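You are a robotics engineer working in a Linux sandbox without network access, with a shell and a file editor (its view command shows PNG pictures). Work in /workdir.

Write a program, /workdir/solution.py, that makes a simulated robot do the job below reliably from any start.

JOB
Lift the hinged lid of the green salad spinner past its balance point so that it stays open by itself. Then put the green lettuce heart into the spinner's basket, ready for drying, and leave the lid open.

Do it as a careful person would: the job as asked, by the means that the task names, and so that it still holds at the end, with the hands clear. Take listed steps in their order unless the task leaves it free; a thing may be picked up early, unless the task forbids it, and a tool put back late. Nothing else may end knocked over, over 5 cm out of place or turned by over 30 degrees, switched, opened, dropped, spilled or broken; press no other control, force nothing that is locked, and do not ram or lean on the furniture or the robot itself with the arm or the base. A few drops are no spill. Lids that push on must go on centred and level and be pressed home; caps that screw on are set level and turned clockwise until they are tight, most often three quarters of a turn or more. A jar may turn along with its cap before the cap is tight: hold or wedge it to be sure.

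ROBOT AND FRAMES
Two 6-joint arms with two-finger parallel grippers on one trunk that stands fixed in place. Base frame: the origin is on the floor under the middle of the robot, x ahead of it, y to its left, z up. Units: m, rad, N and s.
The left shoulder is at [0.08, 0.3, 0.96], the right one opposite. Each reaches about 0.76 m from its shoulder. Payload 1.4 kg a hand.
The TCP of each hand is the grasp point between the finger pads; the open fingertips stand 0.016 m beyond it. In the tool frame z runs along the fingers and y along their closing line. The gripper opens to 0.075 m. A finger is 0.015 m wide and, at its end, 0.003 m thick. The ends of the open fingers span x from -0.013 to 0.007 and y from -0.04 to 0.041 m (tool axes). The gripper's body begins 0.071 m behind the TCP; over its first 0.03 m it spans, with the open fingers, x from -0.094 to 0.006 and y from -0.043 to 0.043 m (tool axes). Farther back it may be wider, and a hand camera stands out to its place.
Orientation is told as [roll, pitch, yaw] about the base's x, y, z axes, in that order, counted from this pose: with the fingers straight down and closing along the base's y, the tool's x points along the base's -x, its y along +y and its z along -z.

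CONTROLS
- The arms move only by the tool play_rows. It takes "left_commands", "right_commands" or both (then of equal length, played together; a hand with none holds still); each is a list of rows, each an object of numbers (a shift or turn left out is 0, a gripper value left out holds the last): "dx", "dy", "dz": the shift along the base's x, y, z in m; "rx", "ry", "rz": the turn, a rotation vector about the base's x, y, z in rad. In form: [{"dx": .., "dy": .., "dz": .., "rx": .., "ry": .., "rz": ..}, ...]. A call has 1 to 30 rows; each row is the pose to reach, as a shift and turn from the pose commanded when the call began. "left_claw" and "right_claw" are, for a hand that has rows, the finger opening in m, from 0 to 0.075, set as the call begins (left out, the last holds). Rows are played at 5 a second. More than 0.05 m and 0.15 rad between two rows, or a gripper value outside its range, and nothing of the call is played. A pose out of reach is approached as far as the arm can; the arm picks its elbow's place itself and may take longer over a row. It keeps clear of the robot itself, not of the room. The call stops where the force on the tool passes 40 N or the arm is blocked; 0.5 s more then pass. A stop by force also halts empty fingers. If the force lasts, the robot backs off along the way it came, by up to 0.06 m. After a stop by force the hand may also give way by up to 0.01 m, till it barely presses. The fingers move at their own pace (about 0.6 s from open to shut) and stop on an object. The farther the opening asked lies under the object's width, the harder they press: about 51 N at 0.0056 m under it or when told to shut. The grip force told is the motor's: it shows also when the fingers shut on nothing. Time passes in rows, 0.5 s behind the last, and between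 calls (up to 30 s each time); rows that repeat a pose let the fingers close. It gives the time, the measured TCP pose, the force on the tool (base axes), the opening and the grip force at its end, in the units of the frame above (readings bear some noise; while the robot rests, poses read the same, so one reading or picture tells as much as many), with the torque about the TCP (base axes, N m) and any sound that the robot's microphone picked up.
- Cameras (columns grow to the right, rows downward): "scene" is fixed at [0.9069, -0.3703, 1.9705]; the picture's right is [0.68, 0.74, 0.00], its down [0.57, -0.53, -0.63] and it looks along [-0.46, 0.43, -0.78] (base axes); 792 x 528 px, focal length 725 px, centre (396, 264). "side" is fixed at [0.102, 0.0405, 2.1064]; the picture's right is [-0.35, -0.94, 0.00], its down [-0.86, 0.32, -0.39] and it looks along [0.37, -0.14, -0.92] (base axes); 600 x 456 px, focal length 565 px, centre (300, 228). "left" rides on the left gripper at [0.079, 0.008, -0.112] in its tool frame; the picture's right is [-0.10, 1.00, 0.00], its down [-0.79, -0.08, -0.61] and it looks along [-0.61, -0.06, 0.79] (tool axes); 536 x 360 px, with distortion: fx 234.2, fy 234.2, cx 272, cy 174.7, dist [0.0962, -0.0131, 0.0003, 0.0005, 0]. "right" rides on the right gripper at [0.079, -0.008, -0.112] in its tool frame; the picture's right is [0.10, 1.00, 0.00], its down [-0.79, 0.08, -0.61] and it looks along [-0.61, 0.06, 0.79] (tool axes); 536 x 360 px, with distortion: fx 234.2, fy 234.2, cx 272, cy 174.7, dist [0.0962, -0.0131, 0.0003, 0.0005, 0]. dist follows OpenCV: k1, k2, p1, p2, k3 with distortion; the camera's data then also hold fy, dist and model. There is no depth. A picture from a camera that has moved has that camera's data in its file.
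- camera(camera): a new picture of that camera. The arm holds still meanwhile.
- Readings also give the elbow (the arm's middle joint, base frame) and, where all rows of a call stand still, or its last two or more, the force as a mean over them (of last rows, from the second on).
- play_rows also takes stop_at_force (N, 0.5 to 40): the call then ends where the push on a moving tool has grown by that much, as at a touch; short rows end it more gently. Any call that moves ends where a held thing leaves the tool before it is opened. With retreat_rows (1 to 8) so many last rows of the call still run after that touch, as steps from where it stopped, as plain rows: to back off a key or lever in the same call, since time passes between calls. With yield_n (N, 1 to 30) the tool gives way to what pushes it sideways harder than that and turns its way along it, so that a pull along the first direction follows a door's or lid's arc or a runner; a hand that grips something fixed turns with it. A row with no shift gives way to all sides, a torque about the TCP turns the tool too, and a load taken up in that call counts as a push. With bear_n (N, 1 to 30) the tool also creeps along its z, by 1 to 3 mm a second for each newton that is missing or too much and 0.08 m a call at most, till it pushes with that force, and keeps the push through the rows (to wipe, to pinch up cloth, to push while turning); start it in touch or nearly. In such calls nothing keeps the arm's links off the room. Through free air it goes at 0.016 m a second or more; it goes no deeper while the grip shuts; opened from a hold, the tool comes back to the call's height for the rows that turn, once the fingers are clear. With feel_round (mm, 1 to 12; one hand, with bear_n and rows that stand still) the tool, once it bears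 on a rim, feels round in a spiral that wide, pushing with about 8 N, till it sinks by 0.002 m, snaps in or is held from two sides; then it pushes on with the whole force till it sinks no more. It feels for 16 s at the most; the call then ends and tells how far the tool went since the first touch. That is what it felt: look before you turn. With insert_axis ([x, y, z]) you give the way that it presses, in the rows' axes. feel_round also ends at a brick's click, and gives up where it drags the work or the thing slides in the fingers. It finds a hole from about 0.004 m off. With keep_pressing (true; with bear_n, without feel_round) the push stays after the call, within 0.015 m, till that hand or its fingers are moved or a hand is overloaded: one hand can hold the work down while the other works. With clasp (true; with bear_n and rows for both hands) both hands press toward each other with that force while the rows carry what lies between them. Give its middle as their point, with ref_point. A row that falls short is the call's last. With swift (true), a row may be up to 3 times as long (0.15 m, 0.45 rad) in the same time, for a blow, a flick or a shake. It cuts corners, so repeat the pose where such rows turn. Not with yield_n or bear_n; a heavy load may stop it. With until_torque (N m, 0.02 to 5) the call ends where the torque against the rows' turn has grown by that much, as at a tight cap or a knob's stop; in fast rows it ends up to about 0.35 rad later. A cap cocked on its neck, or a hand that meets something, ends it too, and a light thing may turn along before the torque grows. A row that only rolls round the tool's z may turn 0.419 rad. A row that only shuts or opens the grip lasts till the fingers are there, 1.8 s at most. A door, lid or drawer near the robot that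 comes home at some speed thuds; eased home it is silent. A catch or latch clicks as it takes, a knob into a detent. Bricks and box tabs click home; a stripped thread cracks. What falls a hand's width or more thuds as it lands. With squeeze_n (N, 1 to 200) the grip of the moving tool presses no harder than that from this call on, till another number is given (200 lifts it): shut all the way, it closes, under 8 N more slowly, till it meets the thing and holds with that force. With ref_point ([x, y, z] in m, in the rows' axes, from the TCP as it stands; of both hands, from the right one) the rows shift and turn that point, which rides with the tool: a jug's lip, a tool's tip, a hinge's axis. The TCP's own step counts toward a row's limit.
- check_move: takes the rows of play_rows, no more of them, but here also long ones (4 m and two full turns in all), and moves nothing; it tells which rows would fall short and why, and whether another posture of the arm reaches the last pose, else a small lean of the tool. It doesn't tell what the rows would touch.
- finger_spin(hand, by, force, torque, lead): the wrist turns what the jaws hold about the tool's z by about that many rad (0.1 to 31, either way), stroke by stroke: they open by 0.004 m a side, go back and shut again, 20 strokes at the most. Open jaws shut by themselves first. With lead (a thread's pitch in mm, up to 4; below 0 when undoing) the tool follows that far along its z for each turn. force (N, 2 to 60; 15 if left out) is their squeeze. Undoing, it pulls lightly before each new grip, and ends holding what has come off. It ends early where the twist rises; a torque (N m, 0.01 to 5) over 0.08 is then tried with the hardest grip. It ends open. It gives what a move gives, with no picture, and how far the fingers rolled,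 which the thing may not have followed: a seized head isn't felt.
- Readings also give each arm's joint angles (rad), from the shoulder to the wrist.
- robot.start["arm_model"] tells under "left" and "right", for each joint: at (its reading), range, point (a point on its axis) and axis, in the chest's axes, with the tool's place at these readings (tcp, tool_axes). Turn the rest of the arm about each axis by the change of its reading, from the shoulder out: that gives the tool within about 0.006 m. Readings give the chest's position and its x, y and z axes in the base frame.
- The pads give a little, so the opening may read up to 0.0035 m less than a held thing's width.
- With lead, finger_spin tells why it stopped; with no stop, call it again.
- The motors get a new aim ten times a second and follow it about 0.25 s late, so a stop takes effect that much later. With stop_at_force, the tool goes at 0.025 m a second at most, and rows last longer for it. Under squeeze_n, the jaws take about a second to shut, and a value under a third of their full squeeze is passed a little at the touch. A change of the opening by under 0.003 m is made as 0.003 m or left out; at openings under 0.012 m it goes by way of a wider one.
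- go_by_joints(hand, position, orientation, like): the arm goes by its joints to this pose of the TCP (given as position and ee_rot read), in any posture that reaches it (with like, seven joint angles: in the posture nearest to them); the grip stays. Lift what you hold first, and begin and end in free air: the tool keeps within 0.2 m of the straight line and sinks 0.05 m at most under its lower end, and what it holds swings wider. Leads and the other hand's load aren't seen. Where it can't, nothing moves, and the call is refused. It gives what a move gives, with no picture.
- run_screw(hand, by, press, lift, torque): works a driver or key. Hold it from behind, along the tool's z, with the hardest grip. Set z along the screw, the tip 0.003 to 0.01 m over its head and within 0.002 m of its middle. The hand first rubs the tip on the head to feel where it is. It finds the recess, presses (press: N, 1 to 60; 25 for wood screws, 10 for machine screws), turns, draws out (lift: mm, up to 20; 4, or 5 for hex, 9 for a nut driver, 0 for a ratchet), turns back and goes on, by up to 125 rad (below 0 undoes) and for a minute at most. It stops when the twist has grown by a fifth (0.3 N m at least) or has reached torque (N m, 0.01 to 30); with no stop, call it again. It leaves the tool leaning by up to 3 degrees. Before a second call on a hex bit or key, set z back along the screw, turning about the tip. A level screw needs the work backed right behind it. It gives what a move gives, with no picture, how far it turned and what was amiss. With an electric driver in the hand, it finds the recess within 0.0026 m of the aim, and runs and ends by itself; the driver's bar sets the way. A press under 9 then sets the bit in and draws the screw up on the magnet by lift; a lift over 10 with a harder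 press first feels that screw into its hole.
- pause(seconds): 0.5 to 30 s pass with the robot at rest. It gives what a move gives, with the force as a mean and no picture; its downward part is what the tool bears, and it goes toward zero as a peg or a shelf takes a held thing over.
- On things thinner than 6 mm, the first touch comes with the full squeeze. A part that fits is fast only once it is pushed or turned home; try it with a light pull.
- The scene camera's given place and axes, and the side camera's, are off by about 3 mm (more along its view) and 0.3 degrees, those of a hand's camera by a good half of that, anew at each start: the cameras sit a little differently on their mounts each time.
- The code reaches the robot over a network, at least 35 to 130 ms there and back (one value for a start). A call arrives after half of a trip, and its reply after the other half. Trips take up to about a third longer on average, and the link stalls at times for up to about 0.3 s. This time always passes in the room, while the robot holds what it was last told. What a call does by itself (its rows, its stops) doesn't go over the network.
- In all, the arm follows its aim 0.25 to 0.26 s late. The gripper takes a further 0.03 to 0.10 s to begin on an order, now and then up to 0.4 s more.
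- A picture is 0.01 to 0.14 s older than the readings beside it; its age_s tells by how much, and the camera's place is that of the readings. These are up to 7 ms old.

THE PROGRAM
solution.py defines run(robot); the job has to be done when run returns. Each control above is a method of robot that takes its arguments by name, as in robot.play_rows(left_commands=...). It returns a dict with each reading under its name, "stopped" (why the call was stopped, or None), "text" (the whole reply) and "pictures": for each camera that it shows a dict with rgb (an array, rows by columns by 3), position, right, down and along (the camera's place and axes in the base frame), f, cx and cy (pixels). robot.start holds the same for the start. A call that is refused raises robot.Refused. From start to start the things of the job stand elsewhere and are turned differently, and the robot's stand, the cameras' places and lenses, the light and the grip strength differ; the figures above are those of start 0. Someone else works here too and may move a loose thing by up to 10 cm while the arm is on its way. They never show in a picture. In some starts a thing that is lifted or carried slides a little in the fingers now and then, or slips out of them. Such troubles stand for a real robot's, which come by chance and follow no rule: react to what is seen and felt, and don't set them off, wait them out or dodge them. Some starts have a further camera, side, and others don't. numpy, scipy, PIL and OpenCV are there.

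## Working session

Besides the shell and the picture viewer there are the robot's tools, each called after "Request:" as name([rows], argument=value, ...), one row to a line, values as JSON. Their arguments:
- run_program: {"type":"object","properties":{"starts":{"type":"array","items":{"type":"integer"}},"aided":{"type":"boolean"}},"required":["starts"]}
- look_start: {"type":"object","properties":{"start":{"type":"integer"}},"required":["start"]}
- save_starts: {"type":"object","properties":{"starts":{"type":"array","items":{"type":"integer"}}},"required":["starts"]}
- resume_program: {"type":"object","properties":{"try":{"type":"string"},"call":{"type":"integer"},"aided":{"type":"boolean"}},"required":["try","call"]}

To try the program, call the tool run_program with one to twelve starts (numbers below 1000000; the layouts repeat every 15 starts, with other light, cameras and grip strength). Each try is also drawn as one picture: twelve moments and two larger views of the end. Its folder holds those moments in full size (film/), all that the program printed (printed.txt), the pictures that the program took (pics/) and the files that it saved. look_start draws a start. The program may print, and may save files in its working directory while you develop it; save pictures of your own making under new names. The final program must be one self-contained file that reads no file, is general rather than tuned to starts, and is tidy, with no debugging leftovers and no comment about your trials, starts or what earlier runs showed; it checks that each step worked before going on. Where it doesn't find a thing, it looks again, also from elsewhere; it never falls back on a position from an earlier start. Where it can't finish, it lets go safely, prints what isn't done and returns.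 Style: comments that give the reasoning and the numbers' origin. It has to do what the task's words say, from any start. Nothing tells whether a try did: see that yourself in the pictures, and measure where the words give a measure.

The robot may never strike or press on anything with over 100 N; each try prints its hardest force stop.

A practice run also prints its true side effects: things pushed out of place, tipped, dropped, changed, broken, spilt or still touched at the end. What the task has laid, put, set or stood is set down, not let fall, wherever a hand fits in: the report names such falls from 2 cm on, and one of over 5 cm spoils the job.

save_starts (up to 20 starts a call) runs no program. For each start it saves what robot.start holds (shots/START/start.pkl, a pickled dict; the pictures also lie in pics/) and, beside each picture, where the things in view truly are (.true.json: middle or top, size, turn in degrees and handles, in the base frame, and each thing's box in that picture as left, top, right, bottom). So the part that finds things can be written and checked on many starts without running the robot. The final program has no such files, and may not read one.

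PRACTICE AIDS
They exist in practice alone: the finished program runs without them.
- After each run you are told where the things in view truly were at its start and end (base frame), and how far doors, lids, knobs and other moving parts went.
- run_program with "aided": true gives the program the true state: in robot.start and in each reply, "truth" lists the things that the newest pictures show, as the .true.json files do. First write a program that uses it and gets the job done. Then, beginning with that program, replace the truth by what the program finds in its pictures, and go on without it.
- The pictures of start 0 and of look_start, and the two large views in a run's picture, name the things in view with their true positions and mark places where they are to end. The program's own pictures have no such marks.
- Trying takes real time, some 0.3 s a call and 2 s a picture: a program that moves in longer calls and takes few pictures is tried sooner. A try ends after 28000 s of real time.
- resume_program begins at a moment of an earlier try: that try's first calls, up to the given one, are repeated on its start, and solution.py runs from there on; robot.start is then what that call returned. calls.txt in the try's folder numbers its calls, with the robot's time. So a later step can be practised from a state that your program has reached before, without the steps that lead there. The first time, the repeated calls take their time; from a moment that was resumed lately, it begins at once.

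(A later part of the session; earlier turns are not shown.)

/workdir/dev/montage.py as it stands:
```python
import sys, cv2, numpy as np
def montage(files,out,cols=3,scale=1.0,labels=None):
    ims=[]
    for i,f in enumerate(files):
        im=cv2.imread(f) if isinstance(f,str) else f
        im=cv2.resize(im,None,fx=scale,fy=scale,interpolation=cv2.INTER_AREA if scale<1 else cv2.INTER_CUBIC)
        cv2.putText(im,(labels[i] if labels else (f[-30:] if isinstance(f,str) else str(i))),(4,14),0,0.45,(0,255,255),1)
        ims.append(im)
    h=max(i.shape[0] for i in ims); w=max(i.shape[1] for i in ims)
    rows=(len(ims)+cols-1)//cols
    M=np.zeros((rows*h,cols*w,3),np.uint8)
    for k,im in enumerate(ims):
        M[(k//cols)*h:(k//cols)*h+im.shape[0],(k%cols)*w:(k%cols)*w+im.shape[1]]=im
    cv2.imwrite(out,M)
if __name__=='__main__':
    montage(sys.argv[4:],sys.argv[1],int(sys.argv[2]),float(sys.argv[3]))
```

Request:
run_program(starts=[3,5,0])

```text
start 3: the program ran to its end; ended at 121 s after 76 calls; force stops 0; side effects: none; picture: runs/009_start3/film.png
truly, at the start (base frame, m): salad spinner lid middle [0.545, 0.0, 1.072], turned to -0.0 degrees (shut 0.0, open 100.0); lettuce heart middle [0.463, 0.287, 0.931], turned 23.0 degrees; felt waxing pad middle [0.46, 0.515, 0.925], turned 97.0 degrees; market tray middle [0.5, -0.5, 0.93], turned 90.0 degrees; comfrey packet middle [0.58, 0.52, 0.909], turned 86.0 degrees; spinner basket middle [0.55, 0.0, 0.986], turned to 0.0 degrees (shut 0.0, open 360.0); salad spinner middle [0.55, -0.015, 0.983], turned -90.0 degrees; salad spinner crank middle [0.55, -0.195, 0.977], turned to 0.0 degrees (shut 0.0, open 360.0)
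truly, at the end (base frame, m): salad spinner lid middle [0.686, 0.001, 1.2], turned to 97.0 degrees (shut 0.0, open 100.0); lettuce heart middle [0.567, -0.03, 0.985], turned 39.0 degrees; spinner basket top [0.544, -0.001, 0.954], turned -70.0 degrees; felt waxing pad middle [0.46, 0.515, 0.925], turned 97.0 degrees; market tray middle [0.5, -0.5, 0.93], turned 90.0 degrees; salad spinner crank middle [0.544, -0.196, 0.977], turned to 4.9 degrees (shut 0.0, open 360.0); comfrey packet middle [0.58, 0.52, 0.909], turned 86.0 degrees
truly, parts that move: salad spinner lid turns from 0 (shut) to 100 (open) degrees: -0 at the start, -0 to 97 on the way, 97 at the end; spinner basket turns from 0 (shut) to 360 (open) degrees: 0 at the start, 0 to 0 on the way, -0 at the end; salad spinner crank turns from 0 (shut) to 360 (open) degrees: 0 at the start, 0 to 4.9 on the way, 4.9 at the end; bottle capper lever turns from 0 (shut) to 53 (open) degrees: -0 at the start, -0 to -0 on the way, -0 at the end; spinner basket turns from 0 (shut) to 360 (open) degrees: -0 at the start, -0 to -0 on the way, -0 at the end; spinner basket turns from 0 (shut) to 360 (open) degrees: -0 at the start, -0 to 19.5 on the way, 19.5 at the end; soap press lever turns from 0 (shut) to 53 (open) degrees: -0 at the start, -0 to -0 on the way, -0 at the end
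The lid stands open.
The lettuce lies in the basket.

start 5: the program ran to its end; ended at 122 s after 76 calls; force stops 0; side effects: none; picture: runs/009_start5/film.png
truly, at the start (base frame, m): salad spinner lid middle [0.545, 0.0, 1.072], turned to -0.0 degrees (shut 0.0, open 100.0); lettuce heart middle [0.636, 0.244, 0.931], turned -32.0 degrees; felt waxing pad middle [0.46, 0.401, 0.925], turned 97.0 degrees; market tray middle [0.5, -0.5, 0.93], turned 90.0 degrees; comfrey packet middle [0.58, 0.52, 0.909], turned 86.0 degrees; spinner basket middle [0.55, 0.0, 0.986], turned to 0.0 degrees (shut 0.0, open 360.0); salad spinner middle [0.55, -0.015, 0.983], turned -90.0 degrees; salad spinner crank middle [0.55, -0.195, 0.977], turned to 0.0 degrees (shut 0.0, open 360.0)
truly, at the end (base frame, m): salad spinner lid middle [0.689, 0.003, 1.199], turned to 100.0 degrees (shut 0.0, open 100.0); lettuce heart middle [0.571, 0.021, 0.985], turned -55.0 degrees; spinner basket top [0.541, 0.002, 0.954], turned -89.0 degrees; felt waxing pad middle [0.46, 0.401, 0.925], turned 97.0 degrees; market tray middle [0.5, -0.5, 0.93], turned 90.0 degrees; salad spinner crank middle [0.542, -0.193, 0.977], turned to 0.0 degrees (shut 0.0, open 360.0); comfrey packet middle [0.58, 0.52, 0.909], turned 86.0 degrees
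truly, parts that move: salad spinner lid turns from 0 (shut) to 100 (open) degrees: -0 at the start, -0 to 100 on the way, 100 at the end; spinner basket turns from 0 (shut) to 360 (open) degrees: 0 at the start, 0 to 0 on the way, -0 at the end; salad spinner crank turns from 0 (shut) to 360 (open) degrees: 0 at the start, 0 to 0 on the way, 0 at the end; bottle capper lever turns from 0 (shut) to 53 (open) degrees: -0 at the start, -0 to -0 on the way, -0 at the end; spinner basket turns from 0 (shut) to 360 (open) degrees: -0 at the start, -0 to -0 on the way, -0 at the end; spinner basket turns from 0 (shut) to 360 (open) degrees: 0 at the start, 0 to 0.2 on the way, 0.2 at the end; soap press lever turns from 0 (shut) to 53 (open) degrees: -0 at the start, -0 to -0 on the way, -0 at the end
The lid stands open.
The lettuce lies in the basket.

start 0: the program ran to its end; ended at 151 s after 94 calls; force stops 0; side effects: none; picture: runs/009_start0/film.png
truly, at the start (base frame, m): salad spinner lid middle [0.545, 0.05, 1.072], turned to -0.0 degrees (shut 0.0, open 100.0); lettuce heart middle [0.53, 0.252, 0.931], turned -172.0 degrees; felt waxing pad middle [0.374, 0.42, 0.925], turned 97.0 degrees; market tray middle [0.5, -0.45, 0.93], turned 90.0 degrees; spinner basket middle [0.55, 0.05, 0.986], turned to 0.0 degrees (shut 0.0, open 360.0); salad spinner middle [0.55, 0.035, 0.983], turned -90.0 degrees; comfrey packet middle [0.58, 0.57, 0.909], turned 86.0 degrees; salad spinner crank middle [0.55, -0.145, 0.977], turned to 0.0 degrees (shut 0.0, open 360.0)
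truly, at the end (base frame, m): salad spinner lid middle [0.692, 0.044, 1.2], turned to 98.0 degrees (shut 0.0, open 100.0); lettuce heart middle [0.725, 0.294, 0.93], turned 112.0 degrees; spinner basket top [0.548, 0.05, 0.954], turned -92.0 degrees; felt waxing pad middle [0.374, 0.42, 0.925], turned 97.0 degrees; market tray middle [0.5, -0.45, 0.93], turned 90.0 degrees; salad spinner crank middle [0.541, -0.145, 0.977], turned to -0.0 degrees (shut 0.0, open 360.0); comfrey packet middle [0.58, 0.57, 0.909], turned 86.0 degrees
truly, parts that move: salad spinner lid turns from 0 (shut) to 100 (open) degrees: -0 at the start, -0 to 98 on the way, 98 at the end; spinner basket turns from 0 (shut) to 360 (open) degrees: 0 at the start, 0 to 0 on the way, -0 at the end; salad spinner crank turns from 0 (shut) to 360 (open) degrees: 0 at the start, 0 to 0 on the way, -0 at the end; bottle capper lever turns from 0 (shut) to 53 (open) degrees: -0 at the start, -0 to -0 on the way, -0 at the end; spinner basket turns from 0 (shut) to 360 (open) degrees: -0 at the start, -0 to -0 on the way, -0 at the end; spinner basket turns from 0 (shut) to 360 (open) degrees: 0 at the start, 0 to 0 on the way, 0 at the end; spinner basket turns from 0 (shut) to 360 (open) degrees: -0 at the start, -0 to -0 on the way, -0 at the end; soap press lever turns from 0 (shut) to 53 (open) degrees: -0 at the start, -0 to -0 on the way, -0 at the end
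Setback: the left arm was stopped: stopped in row 21 (left hand): the held thing left the tool; the commanded pose is now the measured one.
Setback: the lettuce isn't between the fingers.
Setback: no hand can get at the lettuce.
The lid stands open.
Not done: the lettuce isn't seen in the basket.
```

```bash
cd /workdir; sed -n '/push_lid_over/,$p' runs/009_start0/log.txt | cut -c1-200
```

```text
push_lid_over ['']
    play r 29 t 53.4 at [0.669 0.025 1.257] err [-8.9 -1.9 21.9] 2.6deg gap 0.0 F [-8.5, -4.9, -2.3]  
  fit 9 salad s [('right', 8), ('scene', 9), ('side', 10)] sup [0.89 0.52 0.91] sur 3 [546.6  49.4   0.6  93.7] d [-2.5  1.   1.  -2.3]  hand [-2.   3.3  0.7] off [ 0.5  0.1  0.1  1.9 -0.6 -0.7]
    play r 5 t 55.4 at [0.681 0.029 1.256] err [-8.5 -1.6 22.6] 3.7deg gap 0.0 F [-12.9, -6.2, -2.5]  
  fit 10 salad s [('right', 11), ('scene', 12), ('side', 13)] sup [0.79 0.65 0.86] sur 4 [543.1  51.   -0.6  98.4] d [-3.4  1.5 -1.2 -1.6]  hand [-0.8  0.5  0.4] off [ 0.6  0.1  0.   1.9 -0.7 -0.8]
    play r 3 t 56.9 at [0.65  0.019 1.184] err [ 21.7   3.1 -46.8] 6.2deg gap 0.0 F [9.0, 2.9, -0.3]  
    play r 4 t 58.8 at [0.645 0.02  1.193] err [-4.6  0.8  9.7] 1.5deg gap 0.0748 F [3.1, 0.3, -0.1]  
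    play r 20 t 63.4 at [ 0.266 -0.4    1.184] err [-1.  -1.7  3.2] 0.7deg gap 0.0748 F [-0.3, 0.7, -1.9]  
  fit 11 salad s [('scene', 14), ('side', 15)] sup [0.59 0.77] sur 1 [544.8  48.9  -1.8  98.5] d [ 1.6 -2.  -1.2  0.1] 
locate_lettuce []
  fit 12 lettuce [('scene', 16), ('side', 17)] sup [0.94 0.64] sur 1 [519.2 249.3 930.7   1.4  -0.3] d [ -0.8 -10.7  -0.3   1.4  -0.3] 
  fit 13 lettuce [('scene', 16), ('side', 17)] sup [1.   0.87] sur 1 [526.8 250.6 930.7 187.8   0.1] d [ 6.8 -9.4 -0.3  7.8  0.1] 
    play l 8 t 66.3 at [0.429 0.256 1.083] err [-7.2  3.7 -0.6] 0.9deg gap 0.0748 F [-6.3, 3.0, -7.0]  
  fit 14 lettuce [('left', 18)] sup [0.58] sur 2 [517.5 247.9 930.8   5.8  -0.2] d [-12.5  -2.1  -0.2   5.8  -0.2]  hand [2.7 0.3 0.7] off [-0.3  0.1  0.5  0.5 -0.3  0.1]
  fit 15 lettuce [('left', 18)] sup [0.77] sur 1 [527.2 249.3 930.8 188.3  -0.2] d [-2.8 -0.7 -0.2  8.3 -0.2]  hand [0.9 0.1 0.4] off [-0.3  0.1  0.5  0.7 -0.3  0.2]
   plan_picking left cost 9.2 [-0.008  0.761  0.099  0.225  3.142  0.551 -0.096 -1.4    0.039  0.007  0.01   0.033  0.639] 2.1s
   plan_placing left cost 0.4 [ 0.487 -0.024 -1.249  0.027  0.004  0.001  0.017  0.638] 0.8s
      held [-24.  -0.  15.] [-0.88  0.    0.47] margin 0.10 room 15 let 12 sink 7
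   plan_placing right cost 1.6 [ 0.693 -0.02   1.351  0.036  0.001  0.005  0.015  0.346] 0.8s
      held [-24.  -0.  15.] [-0.88  0.    0.47] margin 0.10 room 12 let 7 sink 11
   plan_turning left cost 1.5 [-0.027  0.635  0.017  0.314  3.142  0.481  0.38   4.834 -0.025  0.314 -0.016  0.524  0.   ] 3.8s
pick ['']
    play l 4 t 74.1 at [0.493 0.243 1.017] err [ 5.3 -2.2 -3.7] 0.6deg gap 0.0748 F [5.4, -0.7, 1.9]  
  fit 16 lettuce [('left', 19)] sup [0.71] sur 1 [527.2 248.3 930.7 188.9  -0.7] d [ 0.  -1.  -0.1  0.6 -0.5]  hand [0.6 0.4 1. ] off [-0.2  0.1  0.4  0.7 -0.5  0. ]
    play l 7 t 76.3 at [0.518 0.245 0.979] err [-3.  -3.2  2.3] 1.0deg gap 0.0748 F [-8.5, 0.6, -2.7]  
    play l 1 t 77.1 at [0.521 0.249 0.977] err [0.3 1.  0.6] 0.4deg gap 0.0748 F [-5.0, 0.2, -1.9]  
  fit 17 lettuce [('left', 20)] sup [0.46] sur 3 [527.8 250.4 930.6 186.3  -1.1] d [ 0.7  2.2 -0.1 -2.7 -0.4]  hand [-0.1 -0.2  0. ] off [-0.3  0.   0.5  0.6 -0.  -0. ]
    play l 4 t 78.5 at [0.539 0.25  0.953] err [ 0.3 -1.5  0.2] 0.6deg gap 0.0748 F [-6.8, 0.0, -1.5]  
  fit 18 lettuce [('left', 21)] sup [0.57] sur 1 [526.5 249.9 930.7 185.2  -1.1] d [-1.3 -0.5  0.1 -1.1 -0.1]  hand [ 0.2  0.1 -0.1] off [-0.3 -0.   0.4  0.7 -0.1 -0. ]
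    play l 4 t 80.1 at [0.553 0.254 0.933] err [0.1 1.5 0.3] 0.3deg gap 0.0748 F [-8.9, -0.3, -1.8]  
    play l 10 t 83.6 at [0.553 0.253 0.933] err [ 0.4 -0.4 -0. ] 0.3deg gap 0.0577 F [-0.4, 1.0, 0.8]  
    play l 3 t 84.8 at [0.548 0.253 0.941] err [ -4.5  -0.9 -11.8] 1.5deg gap 0.0577 F [-0.6, 0.8, -3.0]  
    play l 3 t 85.9 at [0.55  0.254 0.994] err [2.  1.5 2.8] 0.1deg gap 0.0577 F [-7.5, 0.0, -4.0]  
lay_on_table ['', '']
    play l 21 t 90.7 at [0.482 0.4   0.997] err [ 1.4 -5.4  4.2] 0.8deg gap 0.0545 F [-8.9, 0.2, -4.8]  
  fit 19 lettuce [('left', 22)] sup [0.23] sur 3 [527.  249.6 935.3 186.4   3.8] d [ 0.5 -0.3  4.6  1.2  4.9]  hand [ 0. -0. -0.] off [-0.3 -0.   0.4  0.7 -0.1 -0. ]
  fit 20 lettuce [('left', 22)] sup [0.66] sur 9 [541.3 252.7 912.4 184.7  54.8] d [ 14.8   2.7 -18.3  -0.5  55.9]  hand [-0.  0.  0.] off [-0.3 -0.   0.4  0.7 -0.1 -0. ]
    play l 2 t 91.8 at [0.481 0.411 0.985] err [2.4 5.2 2.8] 1.1deg gap 0.0545 F [11.1, -0.6, 3.6]  
    play l 1 t 92.6 at [0.478 0.408 0.979] err [ 0.3  2.8 -3.4] 0.7deg gap 0.0542 F [-1.0, -0.3, -1.6]  
    play l 1 t 93.3 at [0.478 0.407 0.979] err [ 0.3  1.2 -3.3] 0.5deg gap 0.0542 F [3.8, 0.8, -0.8]  
    play l 1 t 94.1 at [0.478 0.405 0.98 ] err [ 0.2 -0.4 -2.3] 0.4deg gap 0.0542 F [3.9, -0.1, -0.7]  
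let_go_of_lettuce ['left']
    play l 4 t 95.7 at [0.478 0.405 0.983] err [-0.4 -0.2  3. ] 0.3deg gap 0.0603 F [5.1, 0.7, 1.8]  
    play l 4 t 97.6 at [0.478 0.406 0.983] err [ 0.1  0.7 -0.3] 0.1deg gap 0.0751 F [-0.1, -0.1, -0.2]  
    play l 6 t 99.4 at [0.484 0.339 1.07 ] err [-0.8 -1.2 -0.4] 1.2deg gap 0.0751 F [-6.2, 3.7, -4.6]  
    play l 11 t 102.1 at [0.266 0.396 1.193] err [-1.7 -2.6  6.7] 1.2deg gap 0.0751 F [1.8, -0.8, 4.6]  
locate_lettuce []
  fit 21 lettuce [('scene', 23), ('side', 24)] sup [0.59 0.63] sur 2 [485.2 406.3 930.8 106.1  -0.4] d [  5.2 -13.7  -0.2   1.1  -0.4] 
  fit 22 lettuce [('scene', 23), ('side', 24)] sup [0.85 0.88] sur 1 [483.2 414.5 930.2 286.4  -0.1] d [ 3.2 -5.5 -0.8  1.4 -0.1] 
    play l 6 t 104.5 at [0.415 0.389 1.093] err [0.8 0.6 1.1] 0.7deg gap 0.0751 F [-7.3, -0.7, -5.8]  
  fit 23 lettuce [('left', 25)] sup [0.46] sur 0 [483.5 408.9 931.3 101.6   0.1] d [ 3.5 -1.1  0.3 -3.4  0.1]  hand [-1.7  0.2 -1. ] off [-0.3 -0.   0.4  1.   0.   0. ]
  fit 24 lettuce [('left', 25)] sup [0.85] sur 0 [483.  413.5 931.2 286.8  -0.1] d [ 3.   3.5  0.2  1.8 -0.1]  hand [-1.4 -1.1 -0.7] off [-0.3 -0.   0.4  1.  -0.2 -0. ]
   plan_picking left cost 0.6 [-0.03   0.325  0.001  0.491  0.     0.474  0.037  1.444  0.016 -0.021  0.004  0.015  0.698] 4.5s
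pick ['']
    play l 13 t 112.8 at [0.464 0.476 1.042] err [ 0.4 -1.   4.3] 1.1deg gap 0.0751 F [-0.3, -0.7, 1.3]  
  fit 25 lettuce [('left', 26)] sup [0.73] sur 1 [482.8 415.9 931.2 284.4  -0.9] d [-0.2  2.5  0.  -2.3 -0.9]  hand [-0.7  0.1 -0.7] off [-0.4 -0.   0.5  1.   0.3 -0.1]
    play l 8 t 115.0 at [0.47  0.465 0.983] err [-0.2  1.8 -2.5] 0.6deg gap 0.0751 F [-9.6, -3.5, -4.6]  
    play l 1 t 115.8 at [0.47  0.463 0.984] err [-0.2 -0.2 -1.3] 0.5deg gap 0.0751 F [-5.3, -1.7, -2.9]  
  fit 26 lettuce [('left', 27)] sup [0.67] sur 1 [483.6 415.7 931.4 283.9  -1.1] d [ 0.8 -0.2  0.2 -0.6 -0.2]  hand [ 0.4  0.5 -1. ] off [-0.3  0.   0.4  0.8  0.2  0.1]
    play l 4 t 117.2 at [0.474 0.453 0.958] err [0.1 0.1 1.1] 0.3deg gap 0.0751 F [-6.0, -2.1, -2.6]  
  fit 27 lettuce [('left', 28)] sup [0.7] sur 0 [484.1 415.2 931.4 283.6  -1.3] d [ 0.6 -0.5 -0.  -0.3 -0.2]  hand [ 0.1  0.2 -0. ] off [-0.3  0.   0.4  0.8  0.1  0.2]
    play l 4 t 118.7 at [0.477 0.446 0.934] err [0.1 0.4 0.6] 0.2deg gap 0.0751 F [-9.7, -2.9, -3.1]  
    play l 10 t 122.4 at [0.477 0.445 0.934] err [-0.1 -0.1 -0.3] 0.2deg gap 0.0571 F [-0.3, -0.2, 0.3]  
    play l 3 t 123.6 at [0.479 0.446 0.948] err [-3.2 -1.  -5.2] 1.1deg gap 0.0571 F [-7.4, -3.1, -3.5]  
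    play l 5 t 125.7 at [0.548 0.473 1.006] err [ 0.4  0.3 -2.2] 0.2deg gap 0.0551 F [5.5, 2.3, 3.3]  
lay_in_basket []
  fit 28 lettuce [('left', 29)] sup [0.11] sur 0 [484.5 415.3 931.4 283.2  -1.5] d [ 0.4  0.1 -0.1 -0.3 -0.2]  hand [-0. -0. -0.] off [-0.3  0.   0.4  0.8  0.1  0.2]
  fit 29 lettuce [('left', 29)] sup [0.56] sur 4 [484.2 425.5 912.  279.2   7. ] d [  0.1  10.3 -19.5  -4.3   8.3]  hand [0. 0. 0.] off [-0.3  0.   0.4  0.8  0.1  0.2]
   plan_placing left cost 0.2 [ 0.508 -0.047 -1.088  0.028  0.005  0.001  0.015  0.685] 1.0s
      held [-13.   2.  27.] [-0.9  -0.08  0.43] margin 0.10 room 15 let 8 sink 4
    play l 23 t 132.7 at [0.578 0.121 1.13 ] err [ 25.2  42.3 -16.8] 5.9deg gap 0.0264 F [7.1, -2.7, 4.4] stopped in row 21 (left hand): the held thing left the tool; the commanded pose is now the mea
  !! lay_in_basket the left arm was stopped: stopped in row 21 (left hand): the held thing left the tool; the commanded pose is now the measured one
clear_hands []
    play l 15 t 136.2 at [0.27  0.396 1.186] err [ 3.5 -1.9  1.9] 1.2deg gap 0.0 F [1.4, -0.3, 2.9]  
find_spinner []
  fit 30 salad s [('scene', 30), ('side', 31)] sup [0.56 0.81] sur 1 [544.3  49.3  -1.8  98.4] d [  4.3 -10.7  -0.1  -1.6] 
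look_into_basket []
    play l 19 t 141.2 at [0.463 0.083 1.175] err [-4.9  4.4 -1.7] 1.3deg gap 0.0 F [-4.3, 5.8, -7.4]  
  fit 31 salad s [('left', 32)] sup [0.79] sur 1 [544.9  49.5  -2.3  98.7] d [ 0.6  0.3 -0.5  0.3]  hand [-2.1  1.7 -1.5] off [-0.3  0.   0.4  1.4  0.5 -0. ]
  share left 0.00
locate_lettuce []
  fit 32 lettuce [('scene', 33), ('side', 34)] sup [0.83 0.88] sur 3 [722.7 293.4 930.3 107.1  -0.3] d [ 2.7 -6.6 -0.7 17.1 -0.3] 
  fit 33 lettuce [('scene', 33), ('side', 34)] sup [0.45 0.62] sur 1 [719.2 303.1 931.3 282.3  -0.4] d [-0.8  3.1  0.3 12.3 -0.4] 
    play l 22 t 147.7 at [0.612 0.285 1.079] err [-1.  -2.5  5.5] 1.2deg gap 0.0 F [-8.7, -0.7, -5.1]  
  fit 34 lettuce [('left', 35)] sup [0.67] sur 4 [709.1 295.2 931.6  98.3   0.6] d [-0.9  5.2  0.6 23.3  0.6]  hand [-0.5 -0.8 -1.5] off [-0.4  0.   0.4  1.6  0.6 -0.3]
  fit 35 lettuce [('left', 35)] sup [0.44] sur 2 [716.2 299.7 930.9 265.2  -0.3] d [ 6.2  9.7 -0.1 10.2 -0.3]  hand [-0.7 -1.5  0.3] off [-0.3 -0.   0.4  1.5  0.4 -0.1]
put_back []
clear_hands []
    play l 12 t 151.3 at [0.268 0.395 1.181] err [ 6.6 -2.  -0.3] 0.8deg gap 0.0 F [2.0, -2.0, 2.9]  
```

View /workdir/runs/009_start0/film.png

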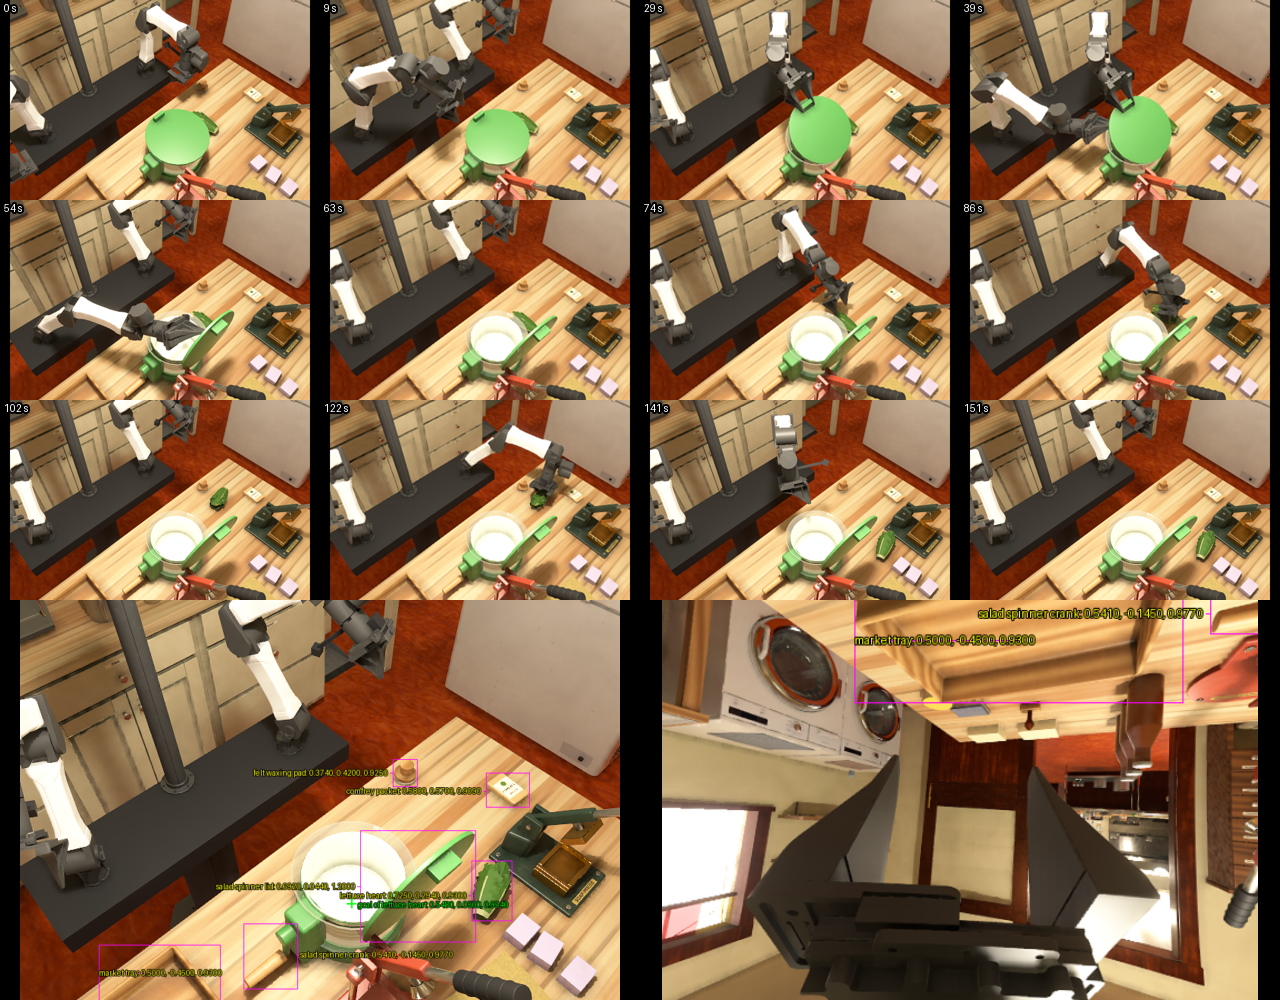

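```bash
cd /workdir; for s in 3 5; do sed -n '/^pick/,$p' runs/009_start$s/log.txt | cut -c1-170; done; python3 dev/montage.py view/m.png 3 1 runs/009_start0/fits/{018,020,027,029,034}*left.jpg runs/009_start0/fits/032*side.jpg
```

```text
pick ['']
    play l 4 t 70.7 at [0.385 0.262 1.033] err [-0.4 -0.2  0.8] 0.6deg gap 0.075 F [1.0, 0.1, 1.5]  
  fit 18 lettuce [('left', 23)] sup [0.88] sur 0 [459.1 288.1 930.3  21.6  -0.9] d [ 0.6 -1.  -0.4  0.3 -0.5]  hand [-0.3  0.1  1. ] off [ 0.3  0.   0.3  0.6 -0.7 -3. ]
    play l 8 t 72.9 at [0.409 0.267 0.982] err [ 1.  -1.3  0.1] 0.2deg gap 0.075 F [-3.4, 0.4, -0.4]  
  fit 19 lettuce [('left', 24)] sup [0.84] sur 0 [459.6 288.4 930.1  21.9  -1.3] d [ 0.5  0.3 -0.2  0.3 -0.4]  hand [-0.1 -0.1  0.6] off [ 0.3  0.   0.3  0.6 -0.7 -3. ]
    play l 4 t 74.3 at [0.421 0.275 0.955] err [1.  1.6 0.6] 0.4deg gap 0.075 F [-3.4, -1.2, -0.1]  
  fit 20 lettuce [('left', 25)] sup [0.76] sur 0 [460.4 288.2 929.8  22.5  -1.6] d [ 0.8 -0.1 -0.2  0.6 -0.3]  hand [-0.1 -0.1  0.7] off [ 0.3  0.   0.3  0.6 -0.7 -3. ]
    play l 4 t 75.8 at [0.432 0.276 0.932] err [0.9 0.2 0.7] 0.4deg gap 0.075 F [-1.1, -0.6, 1.2]  
    play l 10 t 79.3 at [0.432 0.277 0.931] err [-0.1  0.8 -1.1] 0.5deg gap 0.0569 F [-1.5, 0.4, 0.4]  
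    play l 3 t 80.5 at [0.426 0.277 0.94 ] err [ -6.   -0.2 -11.4] 1.9deg gap 0.0569 F [-2.9, -0.3, -3.0]  
    play l 3 t 81.7 at [0.426 0.277 0.986] err [ 0.6  0.6 -3.7] 0.6deg gap 0.0569 F [-3.3, 0.4, -5.5]  
lay_in_basket []
  fit 21 lettuce [('left', 26)] sup [0.47] sur 7 [458.7 289.6 923.6  23.7   7.3] d [-1.7  1.4 -6.2  1.2  8.9]  hand [-0.  0.  0.] off [ 0.3  0.   0.3  0.6 -0.7 -3. ]
   plan_placing left cost 0.9 [ 0.6    0.062  1.376  0.017 -0.028  0.001  0.015  0.698] 0.8s
      held [-24.   1.  19.] [-0.85  0.03  0.53] margin 0.10 room 13 let 8 sink 9
    play l 44 t 93.1 at [ 0.531 -0.033  1.148] err [-4.4  4.   3.3] 1.5deg gap 0.0569 F [2.1, 0.5, 2.5]  
  fit 22 lettuce [('left', 27)] sup [0.] sur 0 [458.7 289.6 923.6  23.7   7.3] d [0. 0. 0. 0. 0.]  hand [0. 0. 0.] off [ 0.3  0.   0.3  0.6 -0.7 -3. ]
  fit 23 lettuce [('left', 27)] sup [0.] sur 0 [458.7 289.6 923.6  23.7   7.3] d [0. 0. 0. 0. 0.]  hand [0. 0. 0.] off [ 0.3  0.   0.3  0.6 -0.7 -3. ]
  fit 24 salad s [('left', 27)] sup [0.75] sur 3 [549.5   2.    0.8  97. ] d [ 0.2 -0.4  0.1  0. ]  hand [-3.5  3.8 -2.2] off [ 0.3  0.1  0.3  0.9 -0.7 -3.9]
   plan_placing left cost 1.1 [ 0.618  0.011  1.307  0.015 -0.03   0.001  0.015  0.659] 0.3s
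      held [-24.   1.  19.] [-0.85  0.03  0.53] margin 0.10 room 13 let 8 sink 9
    play l 12 t 96.5 at [ 0.529 -0.037  1.056] err [-2.5 -1.7  1.4] 1.2deg gap 0.0569 F [-6.8, 3.0, -3.7]  
    play l 1 t 97.3 at [ 0.531 -0.037  1.056] err [-0.3 -1.1  1.5] 0.6deg gap 0.0569 F [-7.0, 2.4, -4.0]  
  fit 25 lettuce [('left', 28)] sup [0.65] sur 1 [459.4 288.  921.9  24.1  10.5] d [ 0.6 -1.6 -1.7  0.4  3.3]  hand [-0.  0. -0.] off [ 0.3  0.1  0.3  0.9 -0.7 -3.9]
  fit 26 salad s [('left', 28)] sup [0.63] sur 1 [549.3   2.3   0.7  97.1] d [-0.2  0.3 -0.1  0.1]  hand [1.4 0.  0.9] off [ 0.3 -0.   0.4  1.  -0.5 -4.1]
   plan_placing left cost 1.5 [ 0.606 -0.     1.248  0.014 -0.03   0.001  0.015  0.622] 0.3s
      held [-23.  -0.  21.] [-0.81  0.03  0.58] margin 0.10 room 13 let 7 sink 11
    play l 7 t 99.7 at [ 0.529 -0.036  1.013] err [-7.1  0.6  3.9] 1.0deg gap 0.0569 F [-10.7, 5.4, -4.7]  
    play l 2 t 100.7 at [ 0.531 -0.039  1.009] err [-5.4 -2.4  0.6] 1.3deg gap 0.0569 F [-9.9, 5.0, -3.6]  
    play l 1 t 101.4 at [ 0.535 -0.04   1.002] err [-1.8 -3.1 -6.8] 1.1deg gap 0.0569 F [-1.6, -1.4, 0.8]  
    play l 1 t 102.2 at [ 0.536 -0.04   1.   ] err [-0.6 -2.5 -8.5] 0.7deg gap 0.0569 F [3.6, -4.0, 2.6]  
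let_go_of_lettuce ['left']
    play l 4 t 103.7 at [ 0.543 -0.035  1.001] err [6.7 4.1 0.8] 1.6deg gap 0.063 F [-3.3, 1.8, -3.1]  
    play l 4 t 105.3 at [ 0.547 -0.036  1.004] err [ 4.3 -0.2  3.1] 1.1deg gap 0.075 F [2.1, -2.4, -1.1]  
    play l 20 t 109.8 at [ 0.541 -0.032  1.155] err [11.7  0.6  9.6] 2.5deg gap 0.075 F [7.2, -4.0, 3.2]  
look_into_basket []
    play l 24 t 116.0 at [0.462 0.04  1.174] err [-1.7  1.7  9.5] 0.9deg gap 0.075 F [-3.4, 4.7, -5.9]  
  fit 27 salad s [('left', 29)] sup [0.81] sur 3 [546.6   2.9   0.1  97.4] d [-2.7  0.6 -0.7  0.3]  hand [ 3.4  0.1 -0.5] off [ 0.3 -0.   0.5  0.7  0.  -4.2]
  share left 0.88
put_back []
clear_hands []
    play l 19 t 120.6 at [0.263 0.402 1.183] err [-1.9 -0.4 -1.5] 0.8deg gap 0.075 F [0.4, -1.8, -2.8]  
pick ['']
    play l 6 t 76.5 at [0.557 0.286 1.009] err [-2.9 -4.4 -9.5] 1.0deg gap 0.075 F [6.9, -0.3, 1.0]  
  fit 18 lettuce [('left', 23)] sup [0.78] sur 2 [642.4 235.4 930.1 326.2   0.9] d [ 4.2 -1.1 -0.2  1.6  0.5]  hand [-0.9 -0.3  1.2] off [ 0.1  0.1  0.7  1.4 -0.5 -3. ]
    play l 7 t 78.7 at [0.592 0.27  0.982] err [0.9 1.5 7.4] 1.5deg gap 0.075 F [-9.4, 0.0, -3.0]  
    play l 1 t 79.5 at [0.592 0.27  0.976] err [0.9 0.8 1.3] 0.2deg gap 0.075 F [-4.1, 0.5, 1.0]  
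  fit 19 lettuce [('left', 24)] sup [0.8] sur 2 [640.7 234.4 930.3 327.9   1.1] d [-1.8 -1.1  0.3  1.7  0.2]  hand [ 0.1  0.1 -0.7] off [ 0.1  0.1  0.7  1.4 -0.7 -3. ]
    play l 4 t 81.2 at [0.606 0.257 0.952] err [ 1.5 -0.3  0.6] 0.2deg gap 0.075 F [-5.6, 0.4, 0.2]  
  fit 20 lettuce [('left', 25)] sup [0.57] sur 0 [639.8 234.6 930.3 328.7   1.2] d [-0.9  0.2 -0.   0.8  0.1]  hand [ 0.1 -0.3  0.2] off [ 0.1  0.1  0.7  1.5 -0.7 -2.9]
    play l 4 t 82.8 at [0.615 0.25  0.932] err [-1.   0.6 -0.2] 0.2deg gap 0.075 F [-5.4, -0.2, -0.7]  
    play l 10 t 86.6 at [0.615 0.249 0.932] err [ 0.1 -0.3  0.2] 0.3deg gap 0.0591 F [-2.8, 0.2, 0.2]  
    play l 3 t 87.8 at [0.609 0.25  0.942] err [ -6.2   0.4 -10.5] 1.9deg gap 0.0591 F [-7.3, 0.5, -3.1]  
    play l 3 t 89.1 at [0.61  0.249 0.991] err [ 0.6 -0.5 -0.2] 0.3deg gap 0.0591 F [-9.2, 0.6, -4.6]  
lay_in_basket []
  fit 21 lettuce [('left', 26)] sup [0.58] sur 0 [639.8 234.8 929.7 328.8   1.6] d [-0.   0.2 -0.6  0.   0.4]  hand [-0.  0.  0.] off [ 0.1  0.1  0.7  1.5 -0.7 -2.9]
   plan_placing left cost 0.8 [ 0.551  0.09  -0.694  0.026  0.019  0.001  0.015  0.376] 0.8s
      held [-21.   0.  19.] [-0.78  0.    0.63] margin 0.10 room 13 let 8 sink 7
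    play l 29 t 97.2 at [0.549 0.048 1.132] err [ 3.5  3.  -6.3] 1.9deg gap 0.0588 F [3.4, -1.7, 2.4]  
  fit 22 lettuce [('left', 27)] sup [0.58] sur 3 [641.  236.9 925.9 329.    5.1] d [ 1.2  2.1 -3.8  0.3  3.5]  hand [-0. -0. -0.] off [ 0.1  0.1  0.7  1.5 -0.7 -2.9]
  fit 23 salad s [('left', 27)] sup [0.52] sur 3 [542.3   0.6   0.6  99.7] d [ 0.4 -0.6  0.1 -0.1]  hand [-2.8  4.9 -2.1] off [ 0.1  0.1  0.5  2.4 -0.9 -3.3]
   plan_placing left cost 1.3 [ 0.57   0.035 -0.675  0.027  0.016  0.001  0.015  0.375] 0.3s
      held [-19.   3.  22.] [-0.74  0.    0.68] margin 0.09 room 12 let 7 sink 7
    play l 11 t 100.6 at [0.544 0.041 1.06 ] err [-0.7 -0.8  9.7] 1.6deg gap 0.0588 F [2.1, 0.1, 1.9]  
    play l 2 t 101.6 at [0.543 0.042 1.044] err [-1.9  0.  -6.5] 0.9deg gap 0.0588 F [-2.6, 1.0, -2.4]  
    play l 1 t 102.5 at [0.545 0.041 1.048] err [ 0.4 -1.1 -1.9] 0.3deg gap 0.0588 F [2.9, -3.1, 0.0]  
  fit 24 lettuce [('left', 28)] sup [0.57] sur 0 [640.7 236.  924.8 328.6   7.3] d [-0.2 -0.9 -1.2 -0.4  2.3]  hand [-0. -0.  0.] off [ 0.1  0.1  0.5  2.4 -0.9 -3.3]
  fit 25 salad s [('left', 28)] sup [0.56] sur 1 [542.7   0.5   0.6  99.5] d [ 0.4 -0.   0.  -0.1]  hand [ 0.6 -0.7 -1. ] off [ 0.1  0.1  0.5  2.  -0.8 -3.4]
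   plan_placing left cost 1.4 [ 0.577  0.053 -0.536  0.025  0.021  0.002  0.015  0.379] 0.3s
      held [-18.   2.  23.] [-0.71 -0.    0.71] margin 0.09 room 12 let 7 sink 9
    play l 6 t 104.9 at [0.548 0.041 1.009] err [0.2 0.4 4.8] 0.9deg gap 0.0588 F [-8.1, 5.6, -5.4]  
    play l 1 t 105.8 at [0.549 0.041 1.006] err [0.4 0.1 1.8] 0.4deg gap 0.0588 F [1.4, -0.9, 0.7]  
let_go_of_lettuce ['left']
    play l 4 t 107.4 at [0.551 0.04  1.005] err [ 2.1 -1.4 -1.4] 0.5deg gap 0.0648 F [4.8, -2.0, 2.8]  
    play l 4 t 109.0 at [0.551 0.04  1.009] err [0.1 0.2 4. ] 0.4deg gap 0.0747 F [-3.8, 2.2, -2.1]  
    play l 18 t 113.2 at [0.545 0.045 1.137] err [ 4.1  0.4 -4.7] 0.8deg gap 0.0747 F [-2.7, 1.4, -2.6]  
look_into_basket []
    play l 19 t 117.8 at [0.489 0.056 1.181] err [-0.6 -2.2  1.7] 1.5deg gap 0.0747 F [5.1, -3.0, 4.7]  
  fit 26 salad s [('left', 29)] sup [0.75] sur 2 [540.1   1.5  -0.2  99.2] d [-2.6  1.  -0.7 -0.3]  hand [ 2.5 -0.8  0. ] off [ 0.1  0.2  0.5  1.7 -0.6 -3.2]
  share left 0.73
put_back []
clear_hands []
    play l 13 t 121.5 at [0.267 0.396 1.184] err [-0.7 -0.6  5.9] 1.0deg gap 0.0747 F [1.6, -1.3, 0.3]  
```

View /workdir/view/m.png

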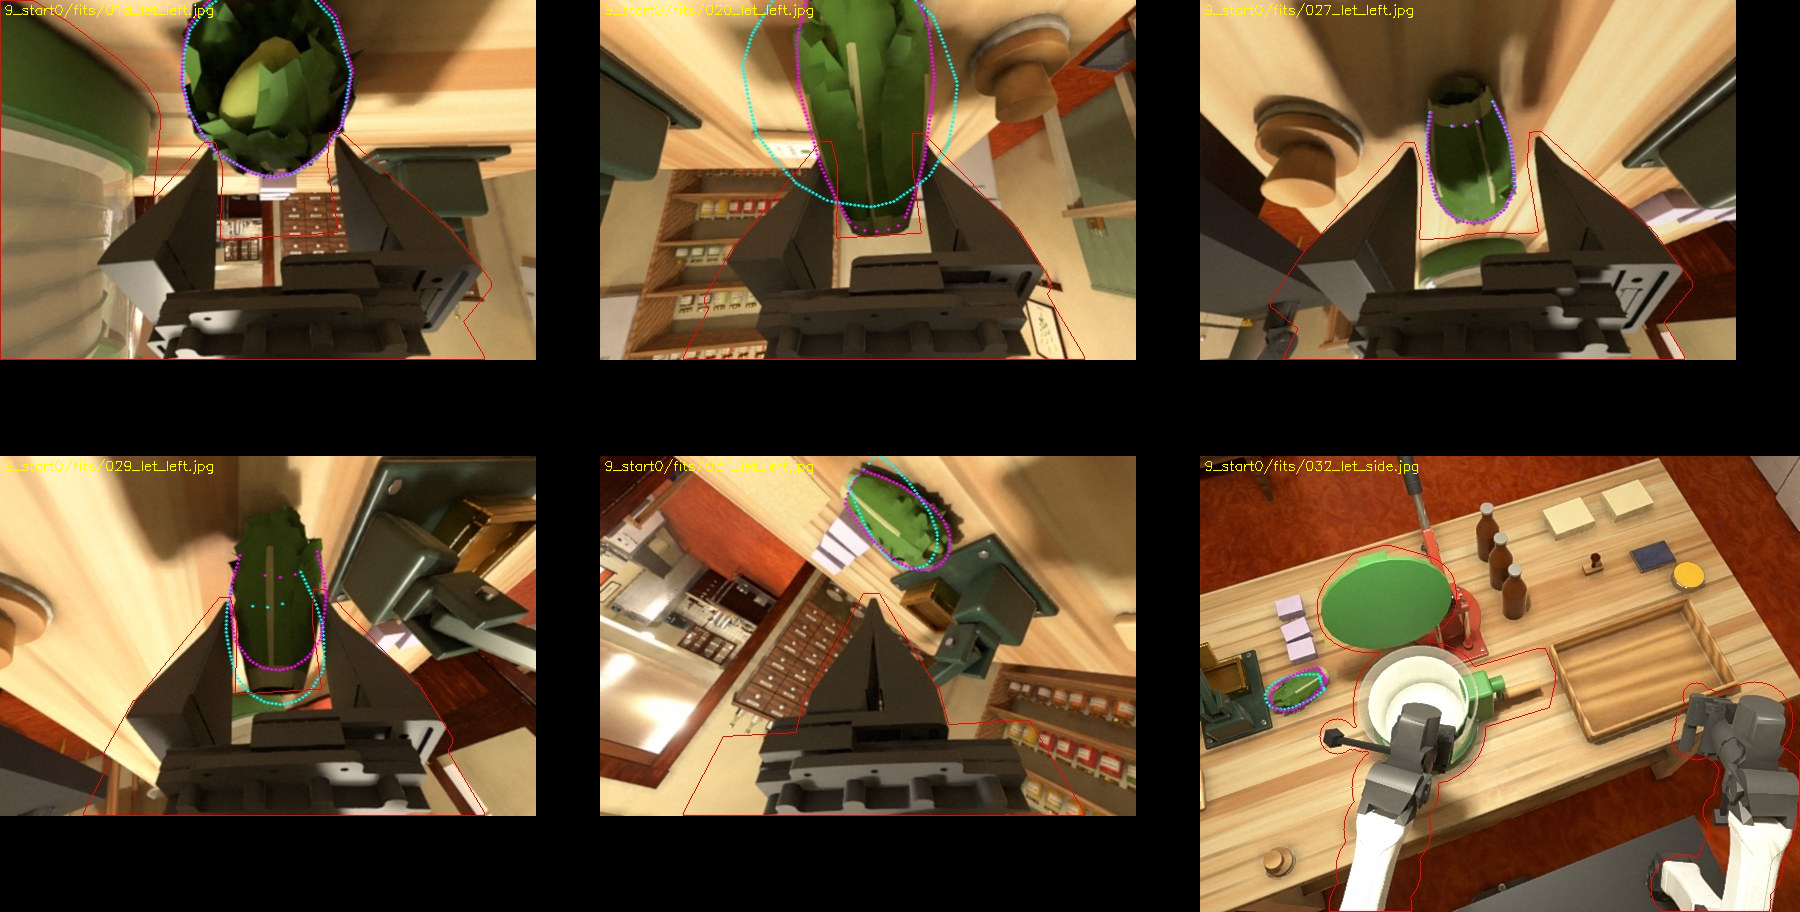

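```bash
cd /workdir; grep -n -E " 11[7-9]\.| 12[0-6]\." runs/009_start0/calls.txt; cat > solution.py <<'EOF'
import numpy as np, cv2
def run(robot):
    F=25
    r=robot.play_rows(left_commands=[{}]*10,left_claw=0.0,squeeze_n=F); print(r['left_finger_gap'],r['left_grip_force'])
    ims=[robot.camera(camera='left')['pictures']['left']['rgb']]
    r=robot.play_rows(left_commands=[{'dz':0.01*i} for i in range(1,7)]); print(r['left_finger_gap'],r['left_grip_force'])
    ims.append(robot.camera(camera='left')['pictures']['left']['rgb'])
    r=robot.play_rows(left_commands=[{'dy':-0.02*i} for i in (1,2,3,2,1,0)*4]); print(r['left_finger_gap'],r['left_grip_force'])
    ims.append(robot.camera(camera='left')['pictures']['left']['rgb'])
    r=robot.play_rows(left_commands=[{}]*10,left_claw=0.0,squeeze_n=200); print(r['left_finger_gap'],r['left_grip_force'])
    r=robot.pause(seconds=10); print(r['left_finger_gap'],r['left_grip_force'])
    ims.append(robot.camera(camera='left')['pictures']['left']['rgb'])
    r=robot.play_rows(left_commands=[{'dz':-0.01*i} for i in range(1,7)])
    r=robot.play_rows(left_commands=[{}]*4,left_claw=0.075)
    r=robot.play_rows(left_commands=[{'dz':0.01*i} for i in range(1,7)])
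    cv2.imwrite('m.png',np.vstack([np.hstack(ims[:2]),np.hstack(ims[2:])])[:,:,::-1])
EOF
```

```text
77:77 117.2 s play_rows
78:78 117.3 s camera
79:79 118.7 s play_rows
80:80 122.4 s play_rows
81:81 123.6 s play_rows
82:82 125.7 s play_rows
83:83 125.8 s camera
```

Request:
resume_program(try="009_start0", call=79)

```text
start 0: the program ran to its end; ended at 148 s after 12 calls; force stops 0; side effects: lettuce heart broken; picture: runs/010_start0/film.png
truly, at the start (base frame, m): salad spinner lid middle [0.545, 0.05, 1.072], turned to -0.0 degrees (shut 0.0, open 100.0); lettuce heart middle [0.53, 0.252, 0.931], turned -172.0 degrees; felt waxing pad middle [0.374, 0.42, 0.925], turned 97.0 degrees; market tray middle [0.5, -0.45, 0.93], turned 90.0 degrees; spinner basket middle [0.55, 0.05, 0.986], turned to 0.0 degrees (shut 0.0, open 360.0); salad spinner middle [0.55, 0.035, 0.983], turned -90.0 degrees; comfrey packet middle [0.58, 0.57, 0.909], turned 86.0 degrees; salad spinner crank middle [0.55, -0.145, 0.977], turned to 0.0 degrees (shut 0.0, open 360.0)
truly, at the end (base frame, m): salad spinner lid middle [0.692, 0.045, 1.2], turned to 98.0 degrees (shut 0.0, open 100.0); lettuce heart middle [0.463, 0.407, 0.917], turned -104.0 degrees; spinner basket top [0.548, 0.05, 0.954], turned -92.0 degrees; felt waxing pad middle [0.374, 0.42, 0.925], turned 97.0 degrees; comfrey packet middle [0.58, 0.57, 0.909], turned 86.0 degrees; soap press lever middle [0.801, 0.45, 1.113], turned to -0.0 degrees (shut 0.0, open 53.0); market tray middle [0.5, -0.45, 0.93], turned 90.0 degrees; rough soap blank middle [0.81, 0.27, 0.915], turned 85.0 degrees; spinner basket middle [0.548, 0.05, 0.986], turned to -0.0 degrees (shut 0.0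, open 360.0); salad spinner middle [0.547, 0.035, 0.983], turned -92.0 degrees; salad spinner crank middle [0.541, -0.145, 0.977], turned to -0.0 degrees (shut 0.0, open 360.0); rough soap blank middle [0.88, 0.27, 0.915], turned 97.0 degrees
truly, parts that move: salad spinner lid turns from 0 (shut) to 100 (open) degrees: -0 at the start, -0 to 98 on the way, 98 at the end; spinner basket turns from 0 (shut) to 360 (open) degrees: 0 at the start, 0 to 0 on the way, -0 at the end; salad spinner crank turns from 0 (shut) to 360 (open) degrees: 0 at the start, 0 to 0 on the way, -0 at the end; bottle capper lever turns from 0 (shut) to 53 (open) degrees: -0 at the start, -0 to -0 on the way, -0 at the end; soap press lever turns from 0 (shut) to 53 (open) degrees: -0 at the start, -0 to -0 on the way, -0 at the end; spinner basket turns from 0 (shut) to 360 (open) degrees: -0 at the start, -0 to -0 on the way, -0 at the end
0.0467 23.5
0.0452 21.3
0.0444 22.1
0.0267 43.5
0.0264 42.0
```

View /workdir/runs/010_start0/m.png

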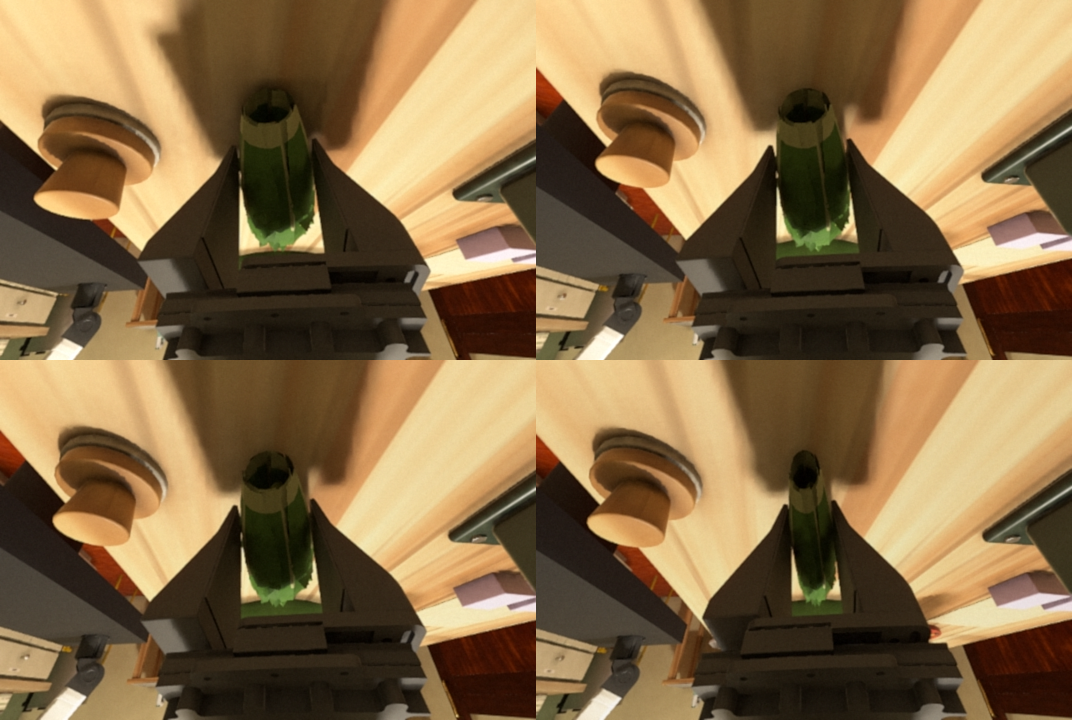

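```bash
cd /workdir; cat > solution.py <<'EOF'
import numpy as np, cv2
def run(robot):
    for F in (4,6,8,4,10,4,12,4,14,4,16,4,19,4):
        r=robot.play_rows(left_commands=[{}]*(14 if F==4 else 8),left_claw=0.0,squeeze_n=F); a=r['left_finger_gap'],r['left_grip_force']
        r=robot.pause(seconds=5); print(F,a,r['left_finger_gap'],r['left_grip_force'])
    r=robot.play_rows(left_commands=[{}]*4,left_claw=0.075)
    r=robot.play_rows(left_commands=[{'dz':0.01*i} for i in range(1,7)])
EOF
```

```text
(no output)
```

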